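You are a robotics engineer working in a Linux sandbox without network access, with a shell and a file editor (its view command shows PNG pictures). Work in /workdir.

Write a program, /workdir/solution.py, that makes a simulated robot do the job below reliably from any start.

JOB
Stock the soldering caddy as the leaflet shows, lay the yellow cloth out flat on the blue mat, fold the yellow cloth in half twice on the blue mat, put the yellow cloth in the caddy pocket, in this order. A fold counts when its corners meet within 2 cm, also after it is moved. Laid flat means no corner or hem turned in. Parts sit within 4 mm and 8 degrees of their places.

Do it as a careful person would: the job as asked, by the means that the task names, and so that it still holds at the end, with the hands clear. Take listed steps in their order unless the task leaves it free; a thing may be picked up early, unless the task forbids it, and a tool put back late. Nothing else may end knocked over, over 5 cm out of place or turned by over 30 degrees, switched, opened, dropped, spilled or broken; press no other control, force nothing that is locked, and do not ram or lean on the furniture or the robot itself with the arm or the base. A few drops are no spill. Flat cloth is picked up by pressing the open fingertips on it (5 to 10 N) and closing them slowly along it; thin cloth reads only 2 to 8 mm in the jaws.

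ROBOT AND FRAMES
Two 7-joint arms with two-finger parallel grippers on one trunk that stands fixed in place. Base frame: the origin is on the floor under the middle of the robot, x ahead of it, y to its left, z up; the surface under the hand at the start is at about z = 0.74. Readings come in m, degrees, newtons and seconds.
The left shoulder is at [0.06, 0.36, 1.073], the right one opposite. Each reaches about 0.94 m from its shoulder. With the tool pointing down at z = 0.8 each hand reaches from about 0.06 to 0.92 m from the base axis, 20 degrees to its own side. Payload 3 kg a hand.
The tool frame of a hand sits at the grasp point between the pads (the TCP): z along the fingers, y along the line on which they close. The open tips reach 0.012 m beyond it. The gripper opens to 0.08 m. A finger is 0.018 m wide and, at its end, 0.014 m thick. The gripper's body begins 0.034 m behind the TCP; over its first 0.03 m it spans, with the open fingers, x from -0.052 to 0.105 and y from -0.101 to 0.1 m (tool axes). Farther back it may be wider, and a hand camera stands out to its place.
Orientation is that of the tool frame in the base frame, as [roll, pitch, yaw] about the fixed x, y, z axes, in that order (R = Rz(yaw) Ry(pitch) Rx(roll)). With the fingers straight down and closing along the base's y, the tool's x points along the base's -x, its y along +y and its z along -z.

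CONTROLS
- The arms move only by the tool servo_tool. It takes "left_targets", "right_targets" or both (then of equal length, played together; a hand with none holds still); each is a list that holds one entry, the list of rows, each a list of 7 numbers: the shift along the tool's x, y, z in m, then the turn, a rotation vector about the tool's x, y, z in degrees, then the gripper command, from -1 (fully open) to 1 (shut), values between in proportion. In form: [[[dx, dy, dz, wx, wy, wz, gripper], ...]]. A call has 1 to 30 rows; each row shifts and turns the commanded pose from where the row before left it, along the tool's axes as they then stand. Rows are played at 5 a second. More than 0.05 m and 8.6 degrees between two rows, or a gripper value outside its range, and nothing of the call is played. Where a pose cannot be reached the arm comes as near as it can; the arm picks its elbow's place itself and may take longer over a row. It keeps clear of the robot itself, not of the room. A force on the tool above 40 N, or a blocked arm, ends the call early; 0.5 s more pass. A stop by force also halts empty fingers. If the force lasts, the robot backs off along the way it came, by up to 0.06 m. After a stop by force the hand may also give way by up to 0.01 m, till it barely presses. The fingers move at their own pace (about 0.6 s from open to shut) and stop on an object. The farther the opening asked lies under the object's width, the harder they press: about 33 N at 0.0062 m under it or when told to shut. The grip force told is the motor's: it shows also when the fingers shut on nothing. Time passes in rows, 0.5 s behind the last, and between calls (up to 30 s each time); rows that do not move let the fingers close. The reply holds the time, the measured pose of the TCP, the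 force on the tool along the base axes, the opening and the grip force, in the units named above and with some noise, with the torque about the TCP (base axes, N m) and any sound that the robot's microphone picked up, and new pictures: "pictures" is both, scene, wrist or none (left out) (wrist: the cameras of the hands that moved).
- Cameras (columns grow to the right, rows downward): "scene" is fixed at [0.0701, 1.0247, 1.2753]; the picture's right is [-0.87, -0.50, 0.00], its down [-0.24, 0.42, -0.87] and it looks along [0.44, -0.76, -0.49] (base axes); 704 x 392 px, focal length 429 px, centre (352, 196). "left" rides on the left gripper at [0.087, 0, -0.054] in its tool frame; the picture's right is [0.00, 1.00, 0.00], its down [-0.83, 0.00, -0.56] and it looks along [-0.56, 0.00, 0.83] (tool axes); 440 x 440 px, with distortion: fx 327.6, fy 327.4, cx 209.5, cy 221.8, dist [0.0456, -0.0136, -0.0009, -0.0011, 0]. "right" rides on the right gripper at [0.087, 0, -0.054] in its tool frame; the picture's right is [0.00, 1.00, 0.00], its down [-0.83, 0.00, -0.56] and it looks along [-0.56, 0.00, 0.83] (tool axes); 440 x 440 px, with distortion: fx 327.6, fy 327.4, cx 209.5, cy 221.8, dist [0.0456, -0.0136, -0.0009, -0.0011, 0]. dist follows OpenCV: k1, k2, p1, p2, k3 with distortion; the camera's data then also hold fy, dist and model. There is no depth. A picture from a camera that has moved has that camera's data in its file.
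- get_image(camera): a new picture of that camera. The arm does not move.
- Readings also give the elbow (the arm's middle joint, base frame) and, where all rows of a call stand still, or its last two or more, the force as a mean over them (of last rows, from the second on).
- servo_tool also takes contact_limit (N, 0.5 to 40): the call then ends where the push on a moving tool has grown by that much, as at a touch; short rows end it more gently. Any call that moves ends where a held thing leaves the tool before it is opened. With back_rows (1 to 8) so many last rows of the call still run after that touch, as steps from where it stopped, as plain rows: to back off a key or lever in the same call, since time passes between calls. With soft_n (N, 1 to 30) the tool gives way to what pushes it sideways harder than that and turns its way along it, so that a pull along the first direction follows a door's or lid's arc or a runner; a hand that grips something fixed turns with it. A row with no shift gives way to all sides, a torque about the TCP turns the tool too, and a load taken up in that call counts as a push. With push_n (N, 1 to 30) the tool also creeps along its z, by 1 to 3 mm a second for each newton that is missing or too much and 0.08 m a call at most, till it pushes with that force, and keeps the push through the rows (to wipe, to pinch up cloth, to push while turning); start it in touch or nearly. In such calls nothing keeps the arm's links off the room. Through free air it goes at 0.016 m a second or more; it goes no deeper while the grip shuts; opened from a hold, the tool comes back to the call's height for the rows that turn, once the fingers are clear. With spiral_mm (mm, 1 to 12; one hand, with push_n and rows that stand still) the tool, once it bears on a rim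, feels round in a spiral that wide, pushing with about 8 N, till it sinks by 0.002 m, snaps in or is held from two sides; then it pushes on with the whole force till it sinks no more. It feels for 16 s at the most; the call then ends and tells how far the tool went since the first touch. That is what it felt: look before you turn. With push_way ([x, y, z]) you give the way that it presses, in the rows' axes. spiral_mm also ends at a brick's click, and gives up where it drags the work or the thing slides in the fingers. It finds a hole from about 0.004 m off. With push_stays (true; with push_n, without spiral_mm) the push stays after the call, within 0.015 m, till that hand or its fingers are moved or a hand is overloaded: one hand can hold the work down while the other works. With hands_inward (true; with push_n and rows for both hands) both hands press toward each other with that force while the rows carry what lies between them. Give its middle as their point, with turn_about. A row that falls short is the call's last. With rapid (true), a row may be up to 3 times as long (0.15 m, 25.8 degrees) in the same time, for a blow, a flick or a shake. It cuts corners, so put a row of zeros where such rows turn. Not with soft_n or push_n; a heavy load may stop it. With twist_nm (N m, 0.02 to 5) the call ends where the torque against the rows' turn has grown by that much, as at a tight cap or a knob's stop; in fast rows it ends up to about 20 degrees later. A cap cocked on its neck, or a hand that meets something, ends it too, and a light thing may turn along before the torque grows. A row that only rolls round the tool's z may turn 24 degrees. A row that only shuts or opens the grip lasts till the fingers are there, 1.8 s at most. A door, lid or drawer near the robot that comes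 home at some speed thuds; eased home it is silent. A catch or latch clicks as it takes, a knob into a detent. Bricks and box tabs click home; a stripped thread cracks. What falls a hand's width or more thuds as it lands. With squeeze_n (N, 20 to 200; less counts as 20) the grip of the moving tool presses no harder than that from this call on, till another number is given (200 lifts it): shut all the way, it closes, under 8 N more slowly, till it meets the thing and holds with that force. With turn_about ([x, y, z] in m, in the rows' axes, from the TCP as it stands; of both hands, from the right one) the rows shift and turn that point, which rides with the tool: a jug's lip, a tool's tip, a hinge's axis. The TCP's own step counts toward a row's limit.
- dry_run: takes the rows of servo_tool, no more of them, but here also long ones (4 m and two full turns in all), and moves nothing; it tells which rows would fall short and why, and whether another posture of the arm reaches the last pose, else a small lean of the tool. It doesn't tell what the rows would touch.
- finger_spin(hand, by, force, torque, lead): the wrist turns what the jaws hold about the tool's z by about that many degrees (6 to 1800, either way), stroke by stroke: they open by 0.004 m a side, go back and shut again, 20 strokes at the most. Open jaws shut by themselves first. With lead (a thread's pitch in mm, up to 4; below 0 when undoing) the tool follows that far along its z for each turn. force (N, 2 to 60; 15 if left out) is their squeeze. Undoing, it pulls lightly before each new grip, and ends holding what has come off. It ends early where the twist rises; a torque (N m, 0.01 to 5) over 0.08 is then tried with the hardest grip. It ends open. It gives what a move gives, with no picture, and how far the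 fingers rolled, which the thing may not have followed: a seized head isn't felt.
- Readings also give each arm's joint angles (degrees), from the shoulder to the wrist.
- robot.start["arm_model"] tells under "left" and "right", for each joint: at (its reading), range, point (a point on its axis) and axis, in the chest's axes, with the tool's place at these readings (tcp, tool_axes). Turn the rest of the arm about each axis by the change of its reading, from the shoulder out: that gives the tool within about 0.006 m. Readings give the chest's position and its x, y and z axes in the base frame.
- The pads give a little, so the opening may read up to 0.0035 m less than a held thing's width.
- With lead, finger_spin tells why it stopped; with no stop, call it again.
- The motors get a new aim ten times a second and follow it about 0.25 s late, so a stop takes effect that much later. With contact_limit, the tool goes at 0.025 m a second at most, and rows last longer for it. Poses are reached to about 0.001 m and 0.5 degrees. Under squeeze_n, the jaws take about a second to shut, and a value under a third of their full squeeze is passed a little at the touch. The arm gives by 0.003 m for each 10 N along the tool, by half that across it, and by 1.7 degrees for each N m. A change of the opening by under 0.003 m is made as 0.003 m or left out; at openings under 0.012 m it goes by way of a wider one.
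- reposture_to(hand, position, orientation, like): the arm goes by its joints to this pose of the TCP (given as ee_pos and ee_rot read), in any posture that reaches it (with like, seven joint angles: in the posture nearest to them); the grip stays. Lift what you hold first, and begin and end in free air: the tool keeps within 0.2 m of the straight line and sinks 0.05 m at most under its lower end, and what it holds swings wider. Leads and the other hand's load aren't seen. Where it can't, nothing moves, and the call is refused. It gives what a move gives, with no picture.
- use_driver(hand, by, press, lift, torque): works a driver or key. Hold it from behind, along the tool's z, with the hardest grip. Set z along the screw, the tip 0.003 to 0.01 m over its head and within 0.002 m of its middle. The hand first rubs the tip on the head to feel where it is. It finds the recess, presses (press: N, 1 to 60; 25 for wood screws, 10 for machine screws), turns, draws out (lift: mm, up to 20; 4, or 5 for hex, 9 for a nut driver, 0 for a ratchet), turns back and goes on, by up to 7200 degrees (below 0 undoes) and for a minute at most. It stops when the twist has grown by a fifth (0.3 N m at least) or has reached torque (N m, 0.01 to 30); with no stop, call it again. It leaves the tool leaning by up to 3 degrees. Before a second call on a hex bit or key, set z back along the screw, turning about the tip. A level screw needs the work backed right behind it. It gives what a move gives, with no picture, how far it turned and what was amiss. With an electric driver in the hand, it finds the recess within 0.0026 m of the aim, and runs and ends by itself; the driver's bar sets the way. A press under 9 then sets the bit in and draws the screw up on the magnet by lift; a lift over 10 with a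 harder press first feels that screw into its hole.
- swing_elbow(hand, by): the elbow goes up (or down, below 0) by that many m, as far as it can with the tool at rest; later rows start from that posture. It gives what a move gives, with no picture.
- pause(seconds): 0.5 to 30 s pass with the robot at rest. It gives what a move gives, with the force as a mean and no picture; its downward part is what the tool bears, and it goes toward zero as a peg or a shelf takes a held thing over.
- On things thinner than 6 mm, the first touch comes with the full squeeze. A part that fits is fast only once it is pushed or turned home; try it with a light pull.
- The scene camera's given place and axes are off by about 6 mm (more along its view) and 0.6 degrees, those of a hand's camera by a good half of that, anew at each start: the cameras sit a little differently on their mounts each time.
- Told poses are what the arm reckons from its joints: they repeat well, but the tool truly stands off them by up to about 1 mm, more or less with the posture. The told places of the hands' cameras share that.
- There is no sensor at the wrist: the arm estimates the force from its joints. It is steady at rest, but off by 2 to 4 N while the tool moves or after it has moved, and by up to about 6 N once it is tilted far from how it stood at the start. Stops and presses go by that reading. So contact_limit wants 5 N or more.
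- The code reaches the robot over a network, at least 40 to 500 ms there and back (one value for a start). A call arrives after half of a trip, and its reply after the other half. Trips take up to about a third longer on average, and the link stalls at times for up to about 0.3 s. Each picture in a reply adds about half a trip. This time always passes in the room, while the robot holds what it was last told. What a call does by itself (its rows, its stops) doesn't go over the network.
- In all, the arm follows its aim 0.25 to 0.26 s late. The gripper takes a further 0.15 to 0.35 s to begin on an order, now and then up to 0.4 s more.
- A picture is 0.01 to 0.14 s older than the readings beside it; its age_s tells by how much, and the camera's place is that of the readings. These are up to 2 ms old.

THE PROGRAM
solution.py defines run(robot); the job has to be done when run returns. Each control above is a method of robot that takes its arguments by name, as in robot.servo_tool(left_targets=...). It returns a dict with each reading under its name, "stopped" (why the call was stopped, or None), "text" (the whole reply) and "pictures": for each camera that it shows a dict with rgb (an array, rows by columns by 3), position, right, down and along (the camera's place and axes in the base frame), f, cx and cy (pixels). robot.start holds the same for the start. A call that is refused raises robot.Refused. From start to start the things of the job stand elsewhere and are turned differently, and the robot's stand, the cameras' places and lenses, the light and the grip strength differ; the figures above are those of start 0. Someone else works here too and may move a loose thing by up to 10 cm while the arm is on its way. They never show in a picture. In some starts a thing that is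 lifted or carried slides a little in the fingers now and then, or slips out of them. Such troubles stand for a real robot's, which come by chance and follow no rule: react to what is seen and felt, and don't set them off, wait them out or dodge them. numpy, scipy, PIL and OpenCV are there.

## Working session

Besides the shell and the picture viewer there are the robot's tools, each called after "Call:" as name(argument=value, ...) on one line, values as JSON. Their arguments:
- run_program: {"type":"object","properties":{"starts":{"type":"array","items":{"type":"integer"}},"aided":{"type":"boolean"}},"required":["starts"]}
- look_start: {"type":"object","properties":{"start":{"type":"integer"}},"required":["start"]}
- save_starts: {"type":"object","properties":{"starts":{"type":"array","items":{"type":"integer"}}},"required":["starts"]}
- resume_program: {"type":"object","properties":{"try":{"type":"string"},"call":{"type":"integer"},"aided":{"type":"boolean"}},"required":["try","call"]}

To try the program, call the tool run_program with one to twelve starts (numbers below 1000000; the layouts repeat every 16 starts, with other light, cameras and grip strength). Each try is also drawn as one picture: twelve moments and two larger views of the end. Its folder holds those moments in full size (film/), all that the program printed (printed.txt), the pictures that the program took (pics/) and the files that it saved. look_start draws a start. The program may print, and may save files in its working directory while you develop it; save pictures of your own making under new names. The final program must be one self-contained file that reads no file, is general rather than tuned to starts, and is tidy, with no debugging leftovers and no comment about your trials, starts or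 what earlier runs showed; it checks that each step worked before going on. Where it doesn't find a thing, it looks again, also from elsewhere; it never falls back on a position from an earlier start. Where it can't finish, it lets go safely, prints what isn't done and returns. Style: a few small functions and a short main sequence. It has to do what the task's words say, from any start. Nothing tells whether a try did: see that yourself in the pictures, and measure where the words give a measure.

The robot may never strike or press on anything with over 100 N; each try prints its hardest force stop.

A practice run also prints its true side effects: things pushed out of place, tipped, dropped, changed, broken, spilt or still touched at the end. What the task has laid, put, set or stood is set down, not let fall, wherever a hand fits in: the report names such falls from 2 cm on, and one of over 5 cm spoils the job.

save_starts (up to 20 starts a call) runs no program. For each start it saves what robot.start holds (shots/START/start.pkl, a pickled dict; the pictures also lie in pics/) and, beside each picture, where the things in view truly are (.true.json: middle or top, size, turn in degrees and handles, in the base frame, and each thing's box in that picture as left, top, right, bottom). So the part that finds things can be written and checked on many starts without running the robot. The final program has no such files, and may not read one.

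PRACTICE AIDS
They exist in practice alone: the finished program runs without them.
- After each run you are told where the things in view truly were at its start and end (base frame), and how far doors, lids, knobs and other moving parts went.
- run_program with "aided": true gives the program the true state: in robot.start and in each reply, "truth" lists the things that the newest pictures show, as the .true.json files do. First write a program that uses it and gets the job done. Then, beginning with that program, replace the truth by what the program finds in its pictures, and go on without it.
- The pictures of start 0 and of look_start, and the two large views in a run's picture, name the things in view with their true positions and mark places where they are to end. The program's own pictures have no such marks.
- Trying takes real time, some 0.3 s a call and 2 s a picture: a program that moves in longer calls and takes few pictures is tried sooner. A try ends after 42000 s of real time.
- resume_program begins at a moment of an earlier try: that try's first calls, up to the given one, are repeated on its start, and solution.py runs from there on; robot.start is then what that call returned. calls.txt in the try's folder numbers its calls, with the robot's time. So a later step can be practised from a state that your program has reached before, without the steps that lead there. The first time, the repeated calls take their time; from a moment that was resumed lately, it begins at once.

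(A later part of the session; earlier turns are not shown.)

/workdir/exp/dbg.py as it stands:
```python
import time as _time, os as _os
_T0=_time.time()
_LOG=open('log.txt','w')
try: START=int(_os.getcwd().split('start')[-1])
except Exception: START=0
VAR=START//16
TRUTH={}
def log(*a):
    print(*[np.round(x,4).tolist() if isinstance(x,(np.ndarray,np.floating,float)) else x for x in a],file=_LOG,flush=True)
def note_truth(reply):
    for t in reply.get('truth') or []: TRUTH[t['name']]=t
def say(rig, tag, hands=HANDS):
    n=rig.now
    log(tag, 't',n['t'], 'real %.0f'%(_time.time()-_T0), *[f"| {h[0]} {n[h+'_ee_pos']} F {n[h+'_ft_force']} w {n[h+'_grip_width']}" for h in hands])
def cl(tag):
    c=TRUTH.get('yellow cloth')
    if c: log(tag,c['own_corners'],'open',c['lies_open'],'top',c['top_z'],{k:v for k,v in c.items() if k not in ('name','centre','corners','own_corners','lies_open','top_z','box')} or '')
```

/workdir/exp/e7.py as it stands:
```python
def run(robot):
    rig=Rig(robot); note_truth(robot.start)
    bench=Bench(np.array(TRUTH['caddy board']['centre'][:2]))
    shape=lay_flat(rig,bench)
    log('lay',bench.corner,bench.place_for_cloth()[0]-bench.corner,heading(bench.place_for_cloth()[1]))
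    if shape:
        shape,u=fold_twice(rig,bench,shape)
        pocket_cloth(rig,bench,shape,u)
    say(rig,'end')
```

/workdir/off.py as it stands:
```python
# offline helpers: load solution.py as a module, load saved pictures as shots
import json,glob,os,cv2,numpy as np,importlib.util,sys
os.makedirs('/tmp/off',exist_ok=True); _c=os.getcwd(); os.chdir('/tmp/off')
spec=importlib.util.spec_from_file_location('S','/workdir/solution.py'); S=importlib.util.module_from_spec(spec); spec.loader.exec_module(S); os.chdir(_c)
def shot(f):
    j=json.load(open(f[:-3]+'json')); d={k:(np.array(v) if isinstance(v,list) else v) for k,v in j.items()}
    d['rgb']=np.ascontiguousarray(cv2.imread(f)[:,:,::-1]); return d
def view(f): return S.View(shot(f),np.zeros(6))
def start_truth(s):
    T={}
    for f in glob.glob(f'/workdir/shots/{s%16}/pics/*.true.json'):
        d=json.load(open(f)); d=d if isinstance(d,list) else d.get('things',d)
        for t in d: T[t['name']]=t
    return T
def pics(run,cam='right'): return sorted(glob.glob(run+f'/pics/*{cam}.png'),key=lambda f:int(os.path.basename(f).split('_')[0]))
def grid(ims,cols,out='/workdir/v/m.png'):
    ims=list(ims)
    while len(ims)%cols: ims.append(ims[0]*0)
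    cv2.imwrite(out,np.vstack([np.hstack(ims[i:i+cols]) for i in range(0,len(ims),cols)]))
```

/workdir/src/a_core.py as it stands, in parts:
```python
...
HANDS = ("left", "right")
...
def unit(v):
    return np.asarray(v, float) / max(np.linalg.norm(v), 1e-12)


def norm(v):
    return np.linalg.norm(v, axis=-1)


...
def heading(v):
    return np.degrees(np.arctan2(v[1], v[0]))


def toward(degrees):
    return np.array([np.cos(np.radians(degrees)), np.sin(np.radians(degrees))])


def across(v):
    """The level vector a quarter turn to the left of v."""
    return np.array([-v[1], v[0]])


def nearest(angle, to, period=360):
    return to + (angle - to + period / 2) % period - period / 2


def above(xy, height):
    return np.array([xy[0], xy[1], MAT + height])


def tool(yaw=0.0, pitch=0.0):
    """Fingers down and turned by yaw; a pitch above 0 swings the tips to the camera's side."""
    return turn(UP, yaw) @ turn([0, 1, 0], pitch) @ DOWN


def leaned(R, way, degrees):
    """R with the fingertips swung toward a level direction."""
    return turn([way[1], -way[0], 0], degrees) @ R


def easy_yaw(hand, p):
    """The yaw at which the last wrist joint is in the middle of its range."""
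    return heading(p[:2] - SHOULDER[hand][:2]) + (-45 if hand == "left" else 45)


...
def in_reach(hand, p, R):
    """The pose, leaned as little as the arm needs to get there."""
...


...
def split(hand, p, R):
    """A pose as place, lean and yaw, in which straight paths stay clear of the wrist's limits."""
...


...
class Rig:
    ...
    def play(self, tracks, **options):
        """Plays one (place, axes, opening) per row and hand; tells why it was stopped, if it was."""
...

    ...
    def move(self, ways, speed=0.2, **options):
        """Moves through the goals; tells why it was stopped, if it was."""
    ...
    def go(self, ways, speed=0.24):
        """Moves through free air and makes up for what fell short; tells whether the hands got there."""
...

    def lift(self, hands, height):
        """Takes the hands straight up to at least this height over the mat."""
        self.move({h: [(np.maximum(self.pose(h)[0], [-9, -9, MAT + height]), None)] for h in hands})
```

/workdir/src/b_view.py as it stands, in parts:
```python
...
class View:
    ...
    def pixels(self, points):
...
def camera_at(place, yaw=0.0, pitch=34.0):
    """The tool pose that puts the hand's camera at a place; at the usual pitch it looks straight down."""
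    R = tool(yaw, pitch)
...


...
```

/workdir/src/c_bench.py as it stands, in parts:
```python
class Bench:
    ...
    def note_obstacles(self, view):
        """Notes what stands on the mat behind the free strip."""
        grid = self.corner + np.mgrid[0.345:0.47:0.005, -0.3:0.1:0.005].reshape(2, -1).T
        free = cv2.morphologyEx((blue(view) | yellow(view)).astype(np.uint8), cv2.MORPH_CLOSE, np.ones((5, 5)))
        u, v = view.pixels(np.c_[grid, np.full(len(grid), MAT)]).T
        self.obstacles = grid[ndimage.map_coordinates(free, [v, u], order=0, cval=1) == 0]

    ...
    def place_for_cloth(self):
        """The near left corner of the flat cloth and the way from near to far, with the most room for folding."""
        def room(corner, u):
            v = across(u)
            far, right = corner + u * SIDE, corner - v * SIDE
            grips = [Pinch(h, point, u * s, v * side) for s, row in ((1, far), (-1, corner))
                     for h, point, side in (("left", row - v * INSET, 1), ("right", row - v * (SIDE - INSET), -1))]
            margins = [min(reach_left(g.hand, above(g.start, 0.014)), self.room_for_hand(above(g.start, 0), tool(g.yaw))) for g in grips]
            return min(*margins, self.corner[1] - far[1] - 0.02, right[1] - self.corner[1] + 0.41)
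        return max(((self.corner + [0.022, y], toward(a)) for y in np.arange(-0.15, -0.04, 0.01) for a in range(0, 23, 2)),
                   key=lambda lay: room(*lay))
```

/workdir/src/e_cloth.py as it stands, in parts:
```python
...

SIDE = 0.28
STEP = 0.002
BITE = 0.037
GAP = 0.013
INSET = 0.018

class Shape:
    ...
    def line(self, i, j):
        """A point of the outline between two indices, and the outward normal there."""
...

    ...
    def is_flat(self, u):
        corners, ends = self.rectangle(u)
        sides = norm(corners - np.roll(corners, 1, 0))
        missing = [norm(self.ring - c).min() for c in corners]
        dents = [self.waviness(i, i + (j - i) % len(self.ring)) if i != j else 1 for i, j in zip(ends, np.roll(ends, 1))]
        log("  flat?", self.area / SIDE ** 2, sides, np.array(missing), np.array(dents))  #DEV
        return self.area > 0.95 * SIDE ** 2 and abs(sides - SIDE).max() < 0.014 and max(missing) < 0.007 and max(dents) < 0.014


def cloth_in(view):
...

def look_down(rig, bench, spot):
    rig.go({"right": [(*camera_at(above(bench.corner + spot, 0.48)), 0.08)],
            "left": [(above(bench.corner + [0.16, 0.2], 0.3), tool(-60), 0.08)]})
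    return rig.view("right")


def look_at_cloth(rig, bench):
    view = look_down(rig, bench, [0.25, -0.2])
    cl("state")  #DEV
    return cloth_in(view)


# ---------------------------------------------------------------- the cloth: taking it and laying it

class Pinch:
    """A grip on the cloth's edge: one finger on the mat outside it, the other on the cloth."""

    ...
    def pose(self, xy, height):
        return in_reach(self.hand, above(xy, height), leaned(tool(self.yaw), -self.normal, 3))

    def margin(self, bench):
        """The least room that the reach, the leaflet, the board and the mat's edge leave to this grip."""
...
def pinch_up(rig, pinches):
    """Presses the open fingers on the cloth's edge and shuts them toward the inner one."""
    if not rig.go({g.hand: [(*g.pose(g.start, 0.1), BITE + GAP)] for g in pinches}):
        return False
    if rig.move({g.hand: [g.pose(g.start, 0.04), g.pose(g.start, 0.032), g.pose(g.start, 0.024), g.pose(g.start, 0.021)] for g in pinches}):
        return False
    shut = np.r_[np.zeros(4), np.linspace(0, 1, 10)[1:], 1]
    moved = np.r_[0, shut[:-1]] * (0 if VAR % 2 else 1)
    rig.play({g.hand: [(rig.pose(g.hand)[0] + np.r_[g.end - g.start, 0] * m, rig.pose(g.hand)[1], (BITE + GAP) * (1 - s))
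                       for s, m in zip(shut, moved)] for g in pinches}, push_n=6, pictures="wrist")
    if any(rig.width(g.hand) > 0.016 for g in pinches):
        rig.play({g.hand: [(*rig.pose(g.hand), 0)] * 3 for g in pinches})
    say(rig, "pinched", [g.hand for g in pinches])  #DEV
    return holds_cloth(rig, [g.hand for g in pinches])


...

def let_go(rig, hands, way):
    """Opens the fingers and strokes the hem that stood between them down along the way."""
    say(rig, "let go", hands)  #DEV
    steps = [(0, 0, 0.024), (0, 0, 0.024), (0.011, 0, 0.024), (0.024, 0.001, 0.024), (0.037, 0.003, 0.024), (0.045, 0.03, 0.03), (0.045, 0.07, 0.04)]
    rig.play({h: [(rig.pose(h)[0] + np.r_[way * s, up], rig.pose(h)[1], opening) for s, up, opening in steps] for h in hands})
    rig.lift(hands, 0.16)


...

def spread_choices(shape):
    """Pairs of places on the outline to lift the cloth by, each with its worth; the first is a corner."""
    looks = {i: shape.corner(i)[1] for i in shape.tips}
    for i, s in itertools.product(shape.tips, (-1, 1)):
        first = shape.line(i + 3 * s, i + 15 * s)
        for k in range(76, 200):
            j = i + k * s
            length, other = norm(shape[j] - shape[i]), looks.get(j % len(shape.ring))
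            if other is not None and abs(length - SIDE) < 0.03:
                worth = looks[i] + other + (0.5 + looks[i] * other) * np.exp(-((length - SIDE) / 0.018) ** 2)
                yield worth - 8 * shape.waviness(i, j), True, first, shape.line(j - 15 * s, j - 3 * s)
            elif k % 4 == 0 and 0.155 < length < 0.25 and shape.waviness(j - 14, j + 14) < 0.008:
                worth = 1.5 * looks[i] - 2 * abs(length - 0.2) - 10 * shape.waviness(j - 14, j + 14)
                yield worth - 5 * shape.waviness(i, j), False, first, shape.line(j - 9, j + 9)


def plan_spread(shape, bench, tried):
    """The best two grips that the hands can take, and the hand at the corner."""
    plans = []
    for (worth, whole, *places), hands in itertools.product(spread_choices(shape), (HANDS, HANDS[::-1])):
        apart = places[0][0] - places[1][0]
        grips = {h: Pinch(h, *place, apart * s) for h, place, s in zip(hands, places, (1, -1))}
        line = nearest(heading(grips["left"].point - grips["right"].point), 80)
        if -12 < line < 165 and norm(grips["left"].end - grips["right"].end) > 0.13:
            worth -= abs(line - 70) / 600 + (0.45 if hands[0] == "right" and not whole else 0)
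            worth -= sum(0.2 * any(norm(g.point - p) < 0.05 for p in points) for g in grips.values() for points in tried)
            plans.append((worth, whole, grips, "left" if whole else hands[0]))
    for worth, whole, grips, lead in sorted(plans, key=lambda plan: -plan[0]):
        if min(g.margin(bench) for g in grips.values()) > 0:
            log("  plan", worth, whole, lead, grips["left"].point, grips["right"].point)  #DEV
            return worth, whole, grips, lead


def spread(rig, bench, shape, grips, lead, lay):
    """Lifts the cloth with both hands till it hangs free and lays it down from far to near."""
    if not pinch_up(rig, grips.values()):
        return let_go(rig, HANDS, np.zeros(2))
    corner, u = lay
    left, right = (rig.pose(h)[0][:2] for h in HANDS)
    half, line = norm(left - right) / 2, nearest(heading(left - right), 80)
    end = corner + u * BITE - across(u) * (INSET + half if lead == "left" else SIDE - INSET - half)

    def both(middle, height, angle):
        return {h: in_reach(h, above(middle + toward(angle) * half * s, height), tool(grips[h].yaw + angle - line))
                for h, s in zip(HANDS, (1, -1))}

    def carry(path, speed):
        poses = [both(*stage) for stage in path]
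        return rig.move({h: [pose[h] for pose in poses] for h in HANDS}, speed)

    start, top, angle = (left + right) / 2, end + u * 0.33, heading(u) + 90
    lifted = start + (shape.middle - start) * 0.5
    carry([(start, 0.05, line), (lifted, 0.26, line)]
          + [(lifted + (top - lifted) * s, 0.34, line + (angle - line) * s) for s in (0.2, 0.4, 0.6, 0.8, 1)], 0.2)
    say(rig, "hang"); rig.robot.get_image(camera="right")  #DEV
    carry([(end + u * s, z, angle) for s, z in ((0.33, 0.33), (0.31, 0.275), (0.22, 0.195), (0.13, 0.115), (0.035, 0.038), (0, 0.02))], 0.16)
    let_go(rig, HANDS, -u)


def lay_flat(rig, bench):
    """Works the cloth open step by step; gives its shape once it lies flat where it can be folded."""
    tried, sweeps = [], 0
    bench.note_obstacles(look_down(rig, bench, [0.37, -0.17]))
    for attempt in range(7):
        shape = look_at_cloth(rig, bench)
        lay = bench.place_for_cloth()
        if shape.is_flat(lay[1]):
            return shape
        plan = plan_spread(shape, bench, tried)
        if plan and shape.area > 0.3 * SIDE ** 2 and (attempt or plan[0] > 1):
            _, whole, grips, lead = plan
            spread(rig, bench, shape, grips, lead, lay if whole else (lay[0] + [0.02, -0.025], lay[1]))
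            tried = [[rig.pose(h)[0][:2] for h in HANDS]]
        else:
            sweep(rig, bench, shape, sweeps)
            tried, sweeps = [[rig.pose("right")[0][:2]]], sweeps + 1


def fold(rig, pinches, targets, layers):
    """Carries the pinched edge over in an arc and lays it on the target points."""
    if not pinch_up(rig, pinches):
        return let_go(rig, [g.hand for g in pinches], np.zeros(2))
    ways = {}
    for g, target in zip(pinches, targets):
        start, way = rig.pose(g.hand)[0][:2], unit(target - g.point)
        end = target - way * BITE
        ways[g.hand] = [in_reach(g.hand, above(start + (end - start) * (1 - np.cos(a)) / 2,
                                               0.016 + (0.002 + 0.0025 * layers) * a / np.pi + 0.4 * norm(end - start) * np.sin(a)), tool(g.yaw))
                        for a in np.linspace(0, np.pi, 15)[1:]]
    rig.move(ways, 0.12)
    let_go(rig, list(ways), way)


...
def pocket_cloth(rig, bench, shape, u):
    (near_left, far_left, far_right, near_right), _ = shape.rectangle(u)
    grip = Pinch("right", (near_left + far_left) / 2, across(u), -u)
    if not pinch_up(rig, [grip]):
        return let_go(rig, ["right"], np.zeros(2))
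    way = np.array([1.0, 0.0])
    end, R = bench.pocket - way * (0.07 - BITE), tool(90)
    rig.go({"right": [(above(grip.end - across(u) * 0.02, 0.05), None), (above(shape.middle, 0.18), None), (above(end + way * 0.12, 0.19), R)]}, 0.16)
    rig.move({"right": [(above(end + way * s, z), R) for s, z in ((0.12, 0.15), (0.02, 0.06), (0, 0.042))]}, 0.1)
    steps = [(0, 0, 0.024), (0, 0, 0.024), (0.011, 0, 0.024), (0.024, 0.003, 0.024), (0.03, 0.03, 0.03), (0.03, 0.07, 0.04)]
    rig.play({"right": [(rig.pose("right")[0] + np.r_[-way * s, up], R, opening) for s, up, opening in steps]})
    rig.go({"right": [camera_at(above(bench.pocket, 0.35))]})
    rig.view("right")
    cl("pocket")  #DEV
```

View /workdir/v/m.png

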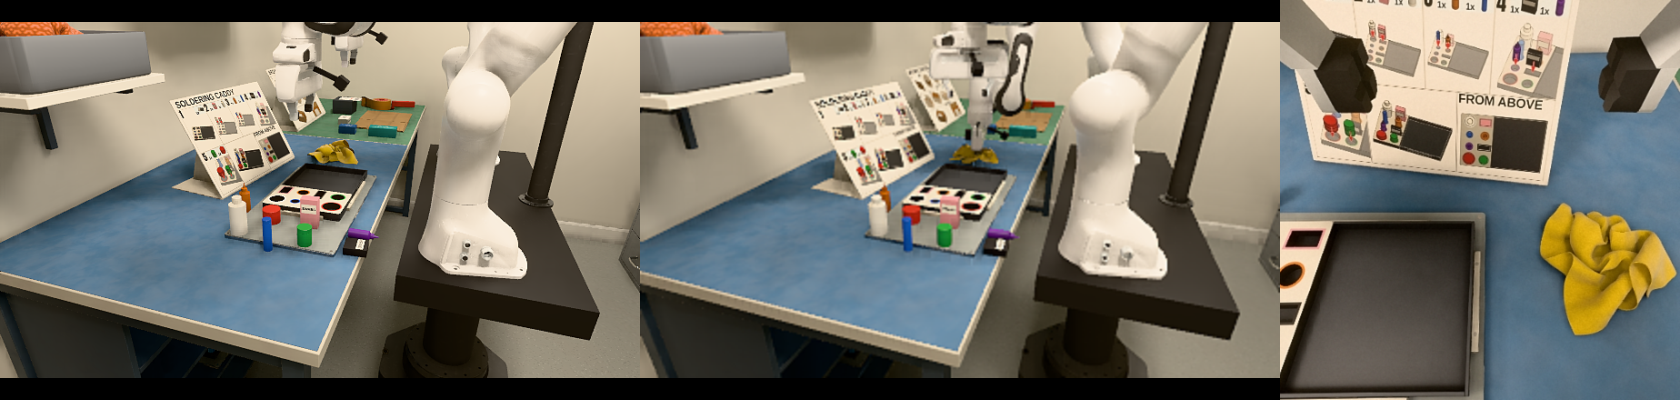

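```bash
cd /workdir && python3 - <<'E'
s=open('src/e_cloth.py').read()
def rep(a,b,c=1):
    global s
    assert a in s,a
    s=s.replace(a,b)
rep('''SIDE = 0.28
STEP = 0.002
BITE = 0.037
GAP = 0.013
''','''SIDE = 0.295
STEP = 0.002
BITE, GAP, ROLL, PUSH = [(0.06, 0.01, 1.5, 7), (0.09, -0.01, 0, 8), (0.06, -0.01, 0, 8), (0.045, 0.01, 2.2, 7)][VAR % 4]
''')
a=s.index('def look_down'); b=s.index('# ---------------------------------------------------------------- the cloth: taking')
s=s[:a]+'''def look_at_cloth(rig, bench):
    rig.go({"right": [(*camera_at(above(bench.corner + [0.075, -0.2], 0.47), 0, 10), 0.08)],
            "left": [(above(bench.corner + [0.14, 0.24], 0.3), tool(-60), 0.08)]})
    view = rig.view("right")
    bench.note_obstacles(view)
    cl("state")  #DEV
    return cloth_in(view)


'''+s[b:]
rep("leaned(tool(self.yaw), -self.normal, 3)","leaned(tool(self.yaw), -self.normal, ROLL)")
rep('''    shut = np.r_[np.zeros(4), np.linspace(0, 1, 10)[1:], 1]
    moved = np.r_[0, shut[:-1]] * (0 if VAR % 2 else 1)
''','''    shut = np.r_[np.zeros(4), np.arange(0.007, BITE + GAP - 0.012, 0.007) / (BITE + GAP), 1, 1, 1]
    moved = np.r_[0, 0, shut[:-2]]
''')
rep('push_n=6, pictures="wrist"','push_n=PUSH, pictures="wrist"')
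a=s.index('def let_go'); b=s.index('def spread_choices')
s=s[:a]+'''def let_go(rig, hands, way=np.zeros(2), flipped=False):
    """Opens the fingers so that the hem between them unrolls along the way."""
    say(rig, "let go flipped %s" % flipped, hands)  #DEV
    wide = BITE + GAP
    if flipped:
        steps = [(0, 0, 0.03), (0, 0, 0.03)] + [(s, 0, 0.03) for s in np.arange(0.014, BITE + 0.03, 0.012)]
    else:
        opening = np.linspace(0.02, wide, 6)
        steps = [(s / 2, 0, w) for s, w in zip(np.r_[0, 0, opening], np.r_[opening, wide, wide])]
    steps += [(steps[-1][0], up, steps[-1][2]) for up in (0.02, 0.06, 0.1, 0.14)]
    rig.play({h: [(rig.pose(h)[0] + np.r_[way * s, up], rig.pose(h)[1], opening) for s, up, opening in steps] for h in hands})


def sweep(rig, bench, shape, tried):
    """Lifts the cloth by a tip with one hand and draws it out, so that a corner of it trails."""
    grips = []
    for i in shape.tips or [0]:
        out = shape.line(i - 15, i + 15)[1]
        grip = Pinch("right", shape[i] - out * 0.006, out, -toward(easy_yaw("right", above(shape[i], 0))))
        worth = shape.corner(i)[1] + 8 * norm(shape[i] - shape.middle) - sum(norm(shape[i] - p) < 0.06 for p in tried)
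        grips.append((worth + 30 * min(grip.margin(bench), 0), grip))
    grip = max(grips, key=lambda pair: pair[0])[1]
    log("  sweep", grip.point)  #DEV
    end, way = bench.corner + [0.31, -0.32], unit([1, -1])
    if not pinch_up(rig, [grip]):
        let_go(rig, ["right"])
        return [grip.point]
    R = tool(nearest(grip.yaw + heading(way) - heading(grip.normal), easy_yaw("right", above(end, 0)), 180))
    rig.go({"right": [(above(grip.end, 0.06), None), (above(shape.middle, 0.25), None), in_reach("right", above(end - way * 0.43, 0.38), R)]})
    rig.move({"right": [(above(end - way * 0.04, 0.042), R), (above(end, 0.026), R)]})
    let_go(rig, ["right"], way)
    return [end + way * BITE / 2]


'''+s[b:]
rep("worth = looks[i] + other + (0.5 + looks[i] * other) * np.exp(-((length - SIDE) / 0.018) ** 2)","worth = looks[i] + other + (0.2 + looks[i] * other) * np.exp(-((length - SIDE + 0.005) / 0.02) ** 2)")
rep("abs(length - SIDE) < 0.03","-0.04 < length - SIDE < 0.02")
rep("0.155 < length < 0.25","0.17 < length < 0.28")
rep("2 * abs(length - 0.2)","2 * abs(length - 0.21)")
rep("def plan_spread(shape, bench, tried):","def plan_spread(rig, shape, bench, tried):")
rep("worth -= sum(0.2 * any(norm(g.point - p) < 0.05 for p in points) for g in grips.values() for points in tried)","worth -= sum(0.2 * (norm(g.point - p) < 0.05) for g in grips.values() for p in tried)")
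a=s.index('    for worth, whole, grips, lead in sorted'); b=s.index('def spread(')
s=s[:a]+'''    plans = (plan for plan in sorted(plans, key=lambda plan: -plan[0]) if min(g.margin(bench) for g in plan[2].values()) > 0)
    refused = []
    for worth, whole, grips, lead in plans:
        points = np.array([grips[h].point for h in HANDS])
        if len(refused) < 8 and all(abs(points - others).max() > 0.02 for others in refused):
            if rig.can_reach({h: [g.pose(g.start, 0.1), g.pose(g.end, 0.014)] for h, g in grips.items()}):
                log("  plan", worth, whole, lead, points, len(refused))  #DEV
                return worth, whole, grips, lead
            refused.append(points)


'''+s[b:]
rep('''def spread(rig, bench, shape, grips, lead, lay):''','''def spread(rig, shape, grips, lead, lay, whole):''')
rep('''        return let_go(rig, HANDS, np.zeros(2))
    corner, u = lay''','''        let_go(rig, HANDS)
        return [g.point for g in grips.values()]
    corner, u = lay''')
rep('''    end = corner + u * BITE''','''    taut = max(half, min(half + 0.01, SIDE / 2 - INSET - 0.004)) if whole else half
    end = corner + u * BITE''')
rep("(INSET + half if lead == \"left\" else SIDE - INSET - half)","(INSET + taut if lead == \"left\" else SIDE - INSET - taut)")
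rep("    def both(middle, height, angle):","    def both(middle, height, angle, half=taut):")
rep("carry([(start, 0.05, line), (lifted, 0.26, line)]","carry([(start, 0.05, line, half), (lifted, 0.26, line)]")
rep("end + u * 0.33, heading","end + u * (0.37 - BITE), heading")
rep('''    carry([(end + u * s, z, angle) for s, z in ((0.33, 0.33), (0.31, 0.275), (0.22, 0.195), (0.13, 0.115), (0.035, 0.038), (0, 0.02))], 0.16)
    let_go(rig, HANDS, -u)
''','''    drop = np.linspace([0.355 - BITE, 0.325 - BITE], [0.035, 0.038], 4)
    carry([(end + u * s, z, angle) for s, z in (*drop, (0, 0.018))], 0.16)
    let_go(rig, HANDS, -u, flipped=grips[lead].normal @ across(toward(line)) < 0)
    return [rig.pose(h)[0][:2] for h in HANDS]
''')
a=s.index('def lay_flat'); b=s.index('def fold(')
s=s[:a]+'''def lay_flat(rig, bench):
    """Works the cloth open step by step; gives its shape once it lies flat where it can be folded."""
    tried = []
    for attempt in range(7):
        shape = look_at_cloth(rig, bench)
        lay = bench.place_for_cloth()
        if shape.is_flat(lay[1]) or (attempt > 4 and shape.area > 0.92 * SIDE ** 2):
            return shape
        plan = plan_spread(rig, shape, bench, tried) if shape.area > 0.33 * SIDE ** 2 else None
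        if plan and plan[0] > -0.2:
            _, whole, grips, lead = plan
            tried = spread(rig, shape, grips, lead, lay if whole else (lay[0] + [0.02, -0.025], lay[1]), whole)
        else:
            tried = sweep(rig, bench, shape, tried)


'''+s[b:]
rep("return let_go(rig, [g.hand for g in pinches], np.zeros(2))","return let_go(rig, [g.hand for g in pinches])")
rep("let_go(rig, list(ways), way)","let_go(rig, list(ways), way, flipped=True)")
rep('return let_go(rig, ["right"], np.zeros(2))','return let_go(rig, ["right"])')
rep("0.016 + (0.002 + 0.0025 * layers)","0.016 + (0.0025 * layers)")
rep("    rig.move(ways, 0.12)","    rig.move(ways, 0.12, pictures='wrist')")
rep("rig.go({\"right\": [camera_at(above(bench.pocket, 0.35))]})","rig.go({\"right\": [camera_at(above(bench.pocket - [0.1, 0], 0.35), 0, 15)]})")
rep("self.area > 0.95 * SIDE ** 2","self.area > 0.955 * SIDE ** 2")
open('src/e_cloth.py','w').write(s)
s=open('src/a_core.py').read()
rep('''    def lift(self''','''    def can_reach(self, ways):
        """Whether the arms get through the goals, each other and their own limits counted."""
        tracks = {h: track[(len(track) - 1) % 4::4] for h, track in self.tracks(ways, 0.24).items()}
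        try:
            text = self.robot.dry_run(**{h + "_targets": self.rows(h, track[-30:]) for h, track in tracks.items()})["text"]
        except self.robot.Refused as why:
            log("  REFUSED", why)  #DEV
            return False
        if "every row is in reach" not in text: log("  dry", text[:400].replace("\\n", " "))  #DEV
        return "every row is in reach" in text

    def lift(self''')
open('src/a_core.py','w').write(s)
s=open('src/c_bench.py').read()
rep("0.345:0.47:0.005","0.345:0.44:0.005")
rep("[0.022, y]","[0.018, y]")
rep("grid[ndimage.map_coordinates(free, [v, u], order=0, cval=1) == 0]","grid[ndimage.map_coordinates(free, [v, u], order=0, cval=1) == 0]")
open('src/c_bench.py','w').write(s)
E
cat > seq.py <<'E'
#!/usr/bin/env python3
# rectified overhead pictures (camera higher than 1.15) of each start of a run, one row per start
from off import *
rows=[];Z=int(sys.argv[2]) if len(sys.argv)>2 else 200
for run in sorted(glob.glob('runs/'+sys.argv[1]+'*'),key=lambda r:(int(r.split('start')[1])//16,int(r.split('start')[1]))):
    s=int(run.split('start')[1]); b=np.array(start_truth(s)['caddy board']['centre'][:2])-[.185,.25]; ims=[]
    gx,gy=np.meshgrid(np.linspace(.44,-.03,Z),np.linspace(.03,-.44,Z),indexing='ij'); P=np.stack([gx+b[0],gy+b[1],gx*0+.742],-1)
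    for f in pics(run)[1:]:
        v=view(f)
        if v.at[2]>1.15 and v.R[2,2]<-.85 and abs(v.at[1]-b[1]+.2)<.04:
            m=v.pixels(P).astype(np.float32); im=cv2.remap(cv2.GaussianBlur(v.rgb[:,:,::-1],(0,0),.6),m[...,0],m[...,1],cv2.INTER_LINEAR)
            cv2.putText(im,f'{s}:'+os.path.basename(f)[:3],(3,12),0,.4,(0,0,255),1); ims.append(im)
    rows.append(ims[int(sys.argv[4]) if len(sys.argv)>4 else 0:])
n=min(max(map(len,rows)),int(sys.argv[3]) if len(sys.argv)>3 else 9)
cv2.imwrite('v/m.png',np.vstack([np.hstack((r+[np.zeros((Z,Z,3),np.uint8)]*n)[:n]) for r in rows]))
E
./build.sh src/a_core.py src/b_view.py exp/dbg.py src/c_bench.py src/e_cloth.py exp/e7.py; python3 -m pyflakes solution.py 2>&1 | head
```

```text
601 solution.py
python3.13: No module named pyflakes
```

```bash
cd /workdir && cat > fake.py <<'E'
# smoke test: a robot that only integrates rows and hands out saved pictures
from off import *
import pickle
from scipy.spatial.transform import Rotation as Ro
class Fake:
    class Refused(Exception): pass
    def __init__(s,start,files):
        s.start=pickle.load(open(f'/workdir/shots/{start%16}/start.pkl','rb')); s.start['truth']=list(start_truth(start).values()); s.n=dict(s.start); s.files=list(files); s.calls=0
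    def servo_tool(s,**k):
        s.calls+=1; n=dict(s.n)
        for h in('left','right'):
            if h+'_targets' in k:
                rows=k[h+'_targets'][0]; assert 1<=len(rows)<=30,len(rows)
                p=np.array(n[h+'_ee_pos']); R=Ro.from_euler('xyz',n[h+'_ee_rot'],degrees=True)
                for r in rows:
                    assert np.linalg.norm(r[:3])<=.05 and np.linalg.norm(r[3:6])<=8.6,r
                    p=p+R.apply(r[:3]); R=R*Ro.from_rotvec(r[3:6],degrees=True); assert p[2]>.7525,p
                n[h+'_ee_pos']=p.round(4).tolist(); n[h+'_ee_rot']=R.as_euler('xyz',degrees=True).round(2).tolist(); n[h+'_grip_width']=max(.002,(1-r[6])*.04)
        if 'left_targets' in k and 'right_targets' in k: assert len(k['left_targets'][0])==len(k['right_targets'][0])
        n['t']=round(n['t']+len(rows)/5+.7,1); s.n=n; return n
    def dry_run(s,**k): return {'text':'every row is in reach'}
    def get_image(s,camera):
        if s.n[camera+'_ee_pos'][2]>1.1 and len(s.files)>1 or not hasattr(s,'f'): s.f=s.files.pop(0)
        return {'pictures':{camera:shot(s.f)}}
if __name__=='__main__':
    r=Fake(2,[f'runs/009_start2/pics/{k:03d}_right.png' for k in (7,19,33,57,57,80,80,80,80)])
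    S.run(r); print(r.calls,r.n['t']); print(open('/tmp/off/log.txt').read()[-1500:])
E
python3 fake.py
```

```text
55 170.7
, -0.122, 0.741], [0.529, -0.1, 0.741], [0.509, 0.001, 0.741]] open 0.29 top 0.793 
  flat? 0.9539 [0.2793, 0.2898, 0.296, 0.2889] [0.0008, 0.0042, 0.0012, 0.0006] [0.0109, 0.0074, 0.005, 0.0017]
lay [0.35, 0.07] [0.018, -0.07] 0.0
  margins [np.float64(0.040800052424410864), np.float64(0.11194151829451329)]
pinched t 123.5 real 1 | l [0.6251, -0.0185, 0.761] F [0.2, -0.1, 0.0] w 0.002 | r [0.6214, -0.2784, 0.761] F [0.0, -0.1, -0.1] w 0.002
let go flipped True t 127.0 real 1 | l [0.4555, -0.0277, 0.761] F [0.2, -0.1, 0.0] w 0.002 | r [0.4525, -0.2744, 0.761] F [0.0, -0.1, -0.1] w 0.002
state [[0.669, -0.064, 0.745], [0.614, -0.122, 0.741], [0.529, -0.1, 0.741], [0.509, 0.001, 0.741]] open 0.29 top 0.793 
  once [[0.3958, -0.0123], [0.6854, 0.0005], [0.6812, -0.2954], [0.3923, -0.2917]]
pinched t 141.3 real 1 | r [0.5376, -0.2336, 0.761] F [0.0, -0.1, -0.1] w 0.002
let go flipped True t 144.8 real 1 | r [0.5398, -0.0659, 0.766] F [0.0, -0.1, -0.1] w 0.002
state [[0.669, -0.064, 0.745], [0.614, -0.122, 0.741], [0.529, -0.1, 0.741], [0.509, 0.001, 0.741]] open 0.29 top 0.793 
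  twice [[0.3958, -0.0123], [0.6854, 0.0005], [0.6812, -0.2954], [0.3923, -0.2917]]
pinched t 157.5 real 1 | r [0.5416, -0.0659, 0.761] F [0.0, -0.1, -0.1] w 0.002
pocket [[0.669, -0.064, 0.745], [0.614, -0.122, 0.741], [0.529, -0.1, 0.741], [0.509, 0.001, 0.741]] open 0.29 top 0.793 
end t 170.7 real 1 | l [0.49, 0.31, 1.04] F [0.2, -0.1, 0.0] w 0.08 | r [0.5051, 0.191, 1.0153] F [0.0, -0.1, -0.1] w 0.04
```

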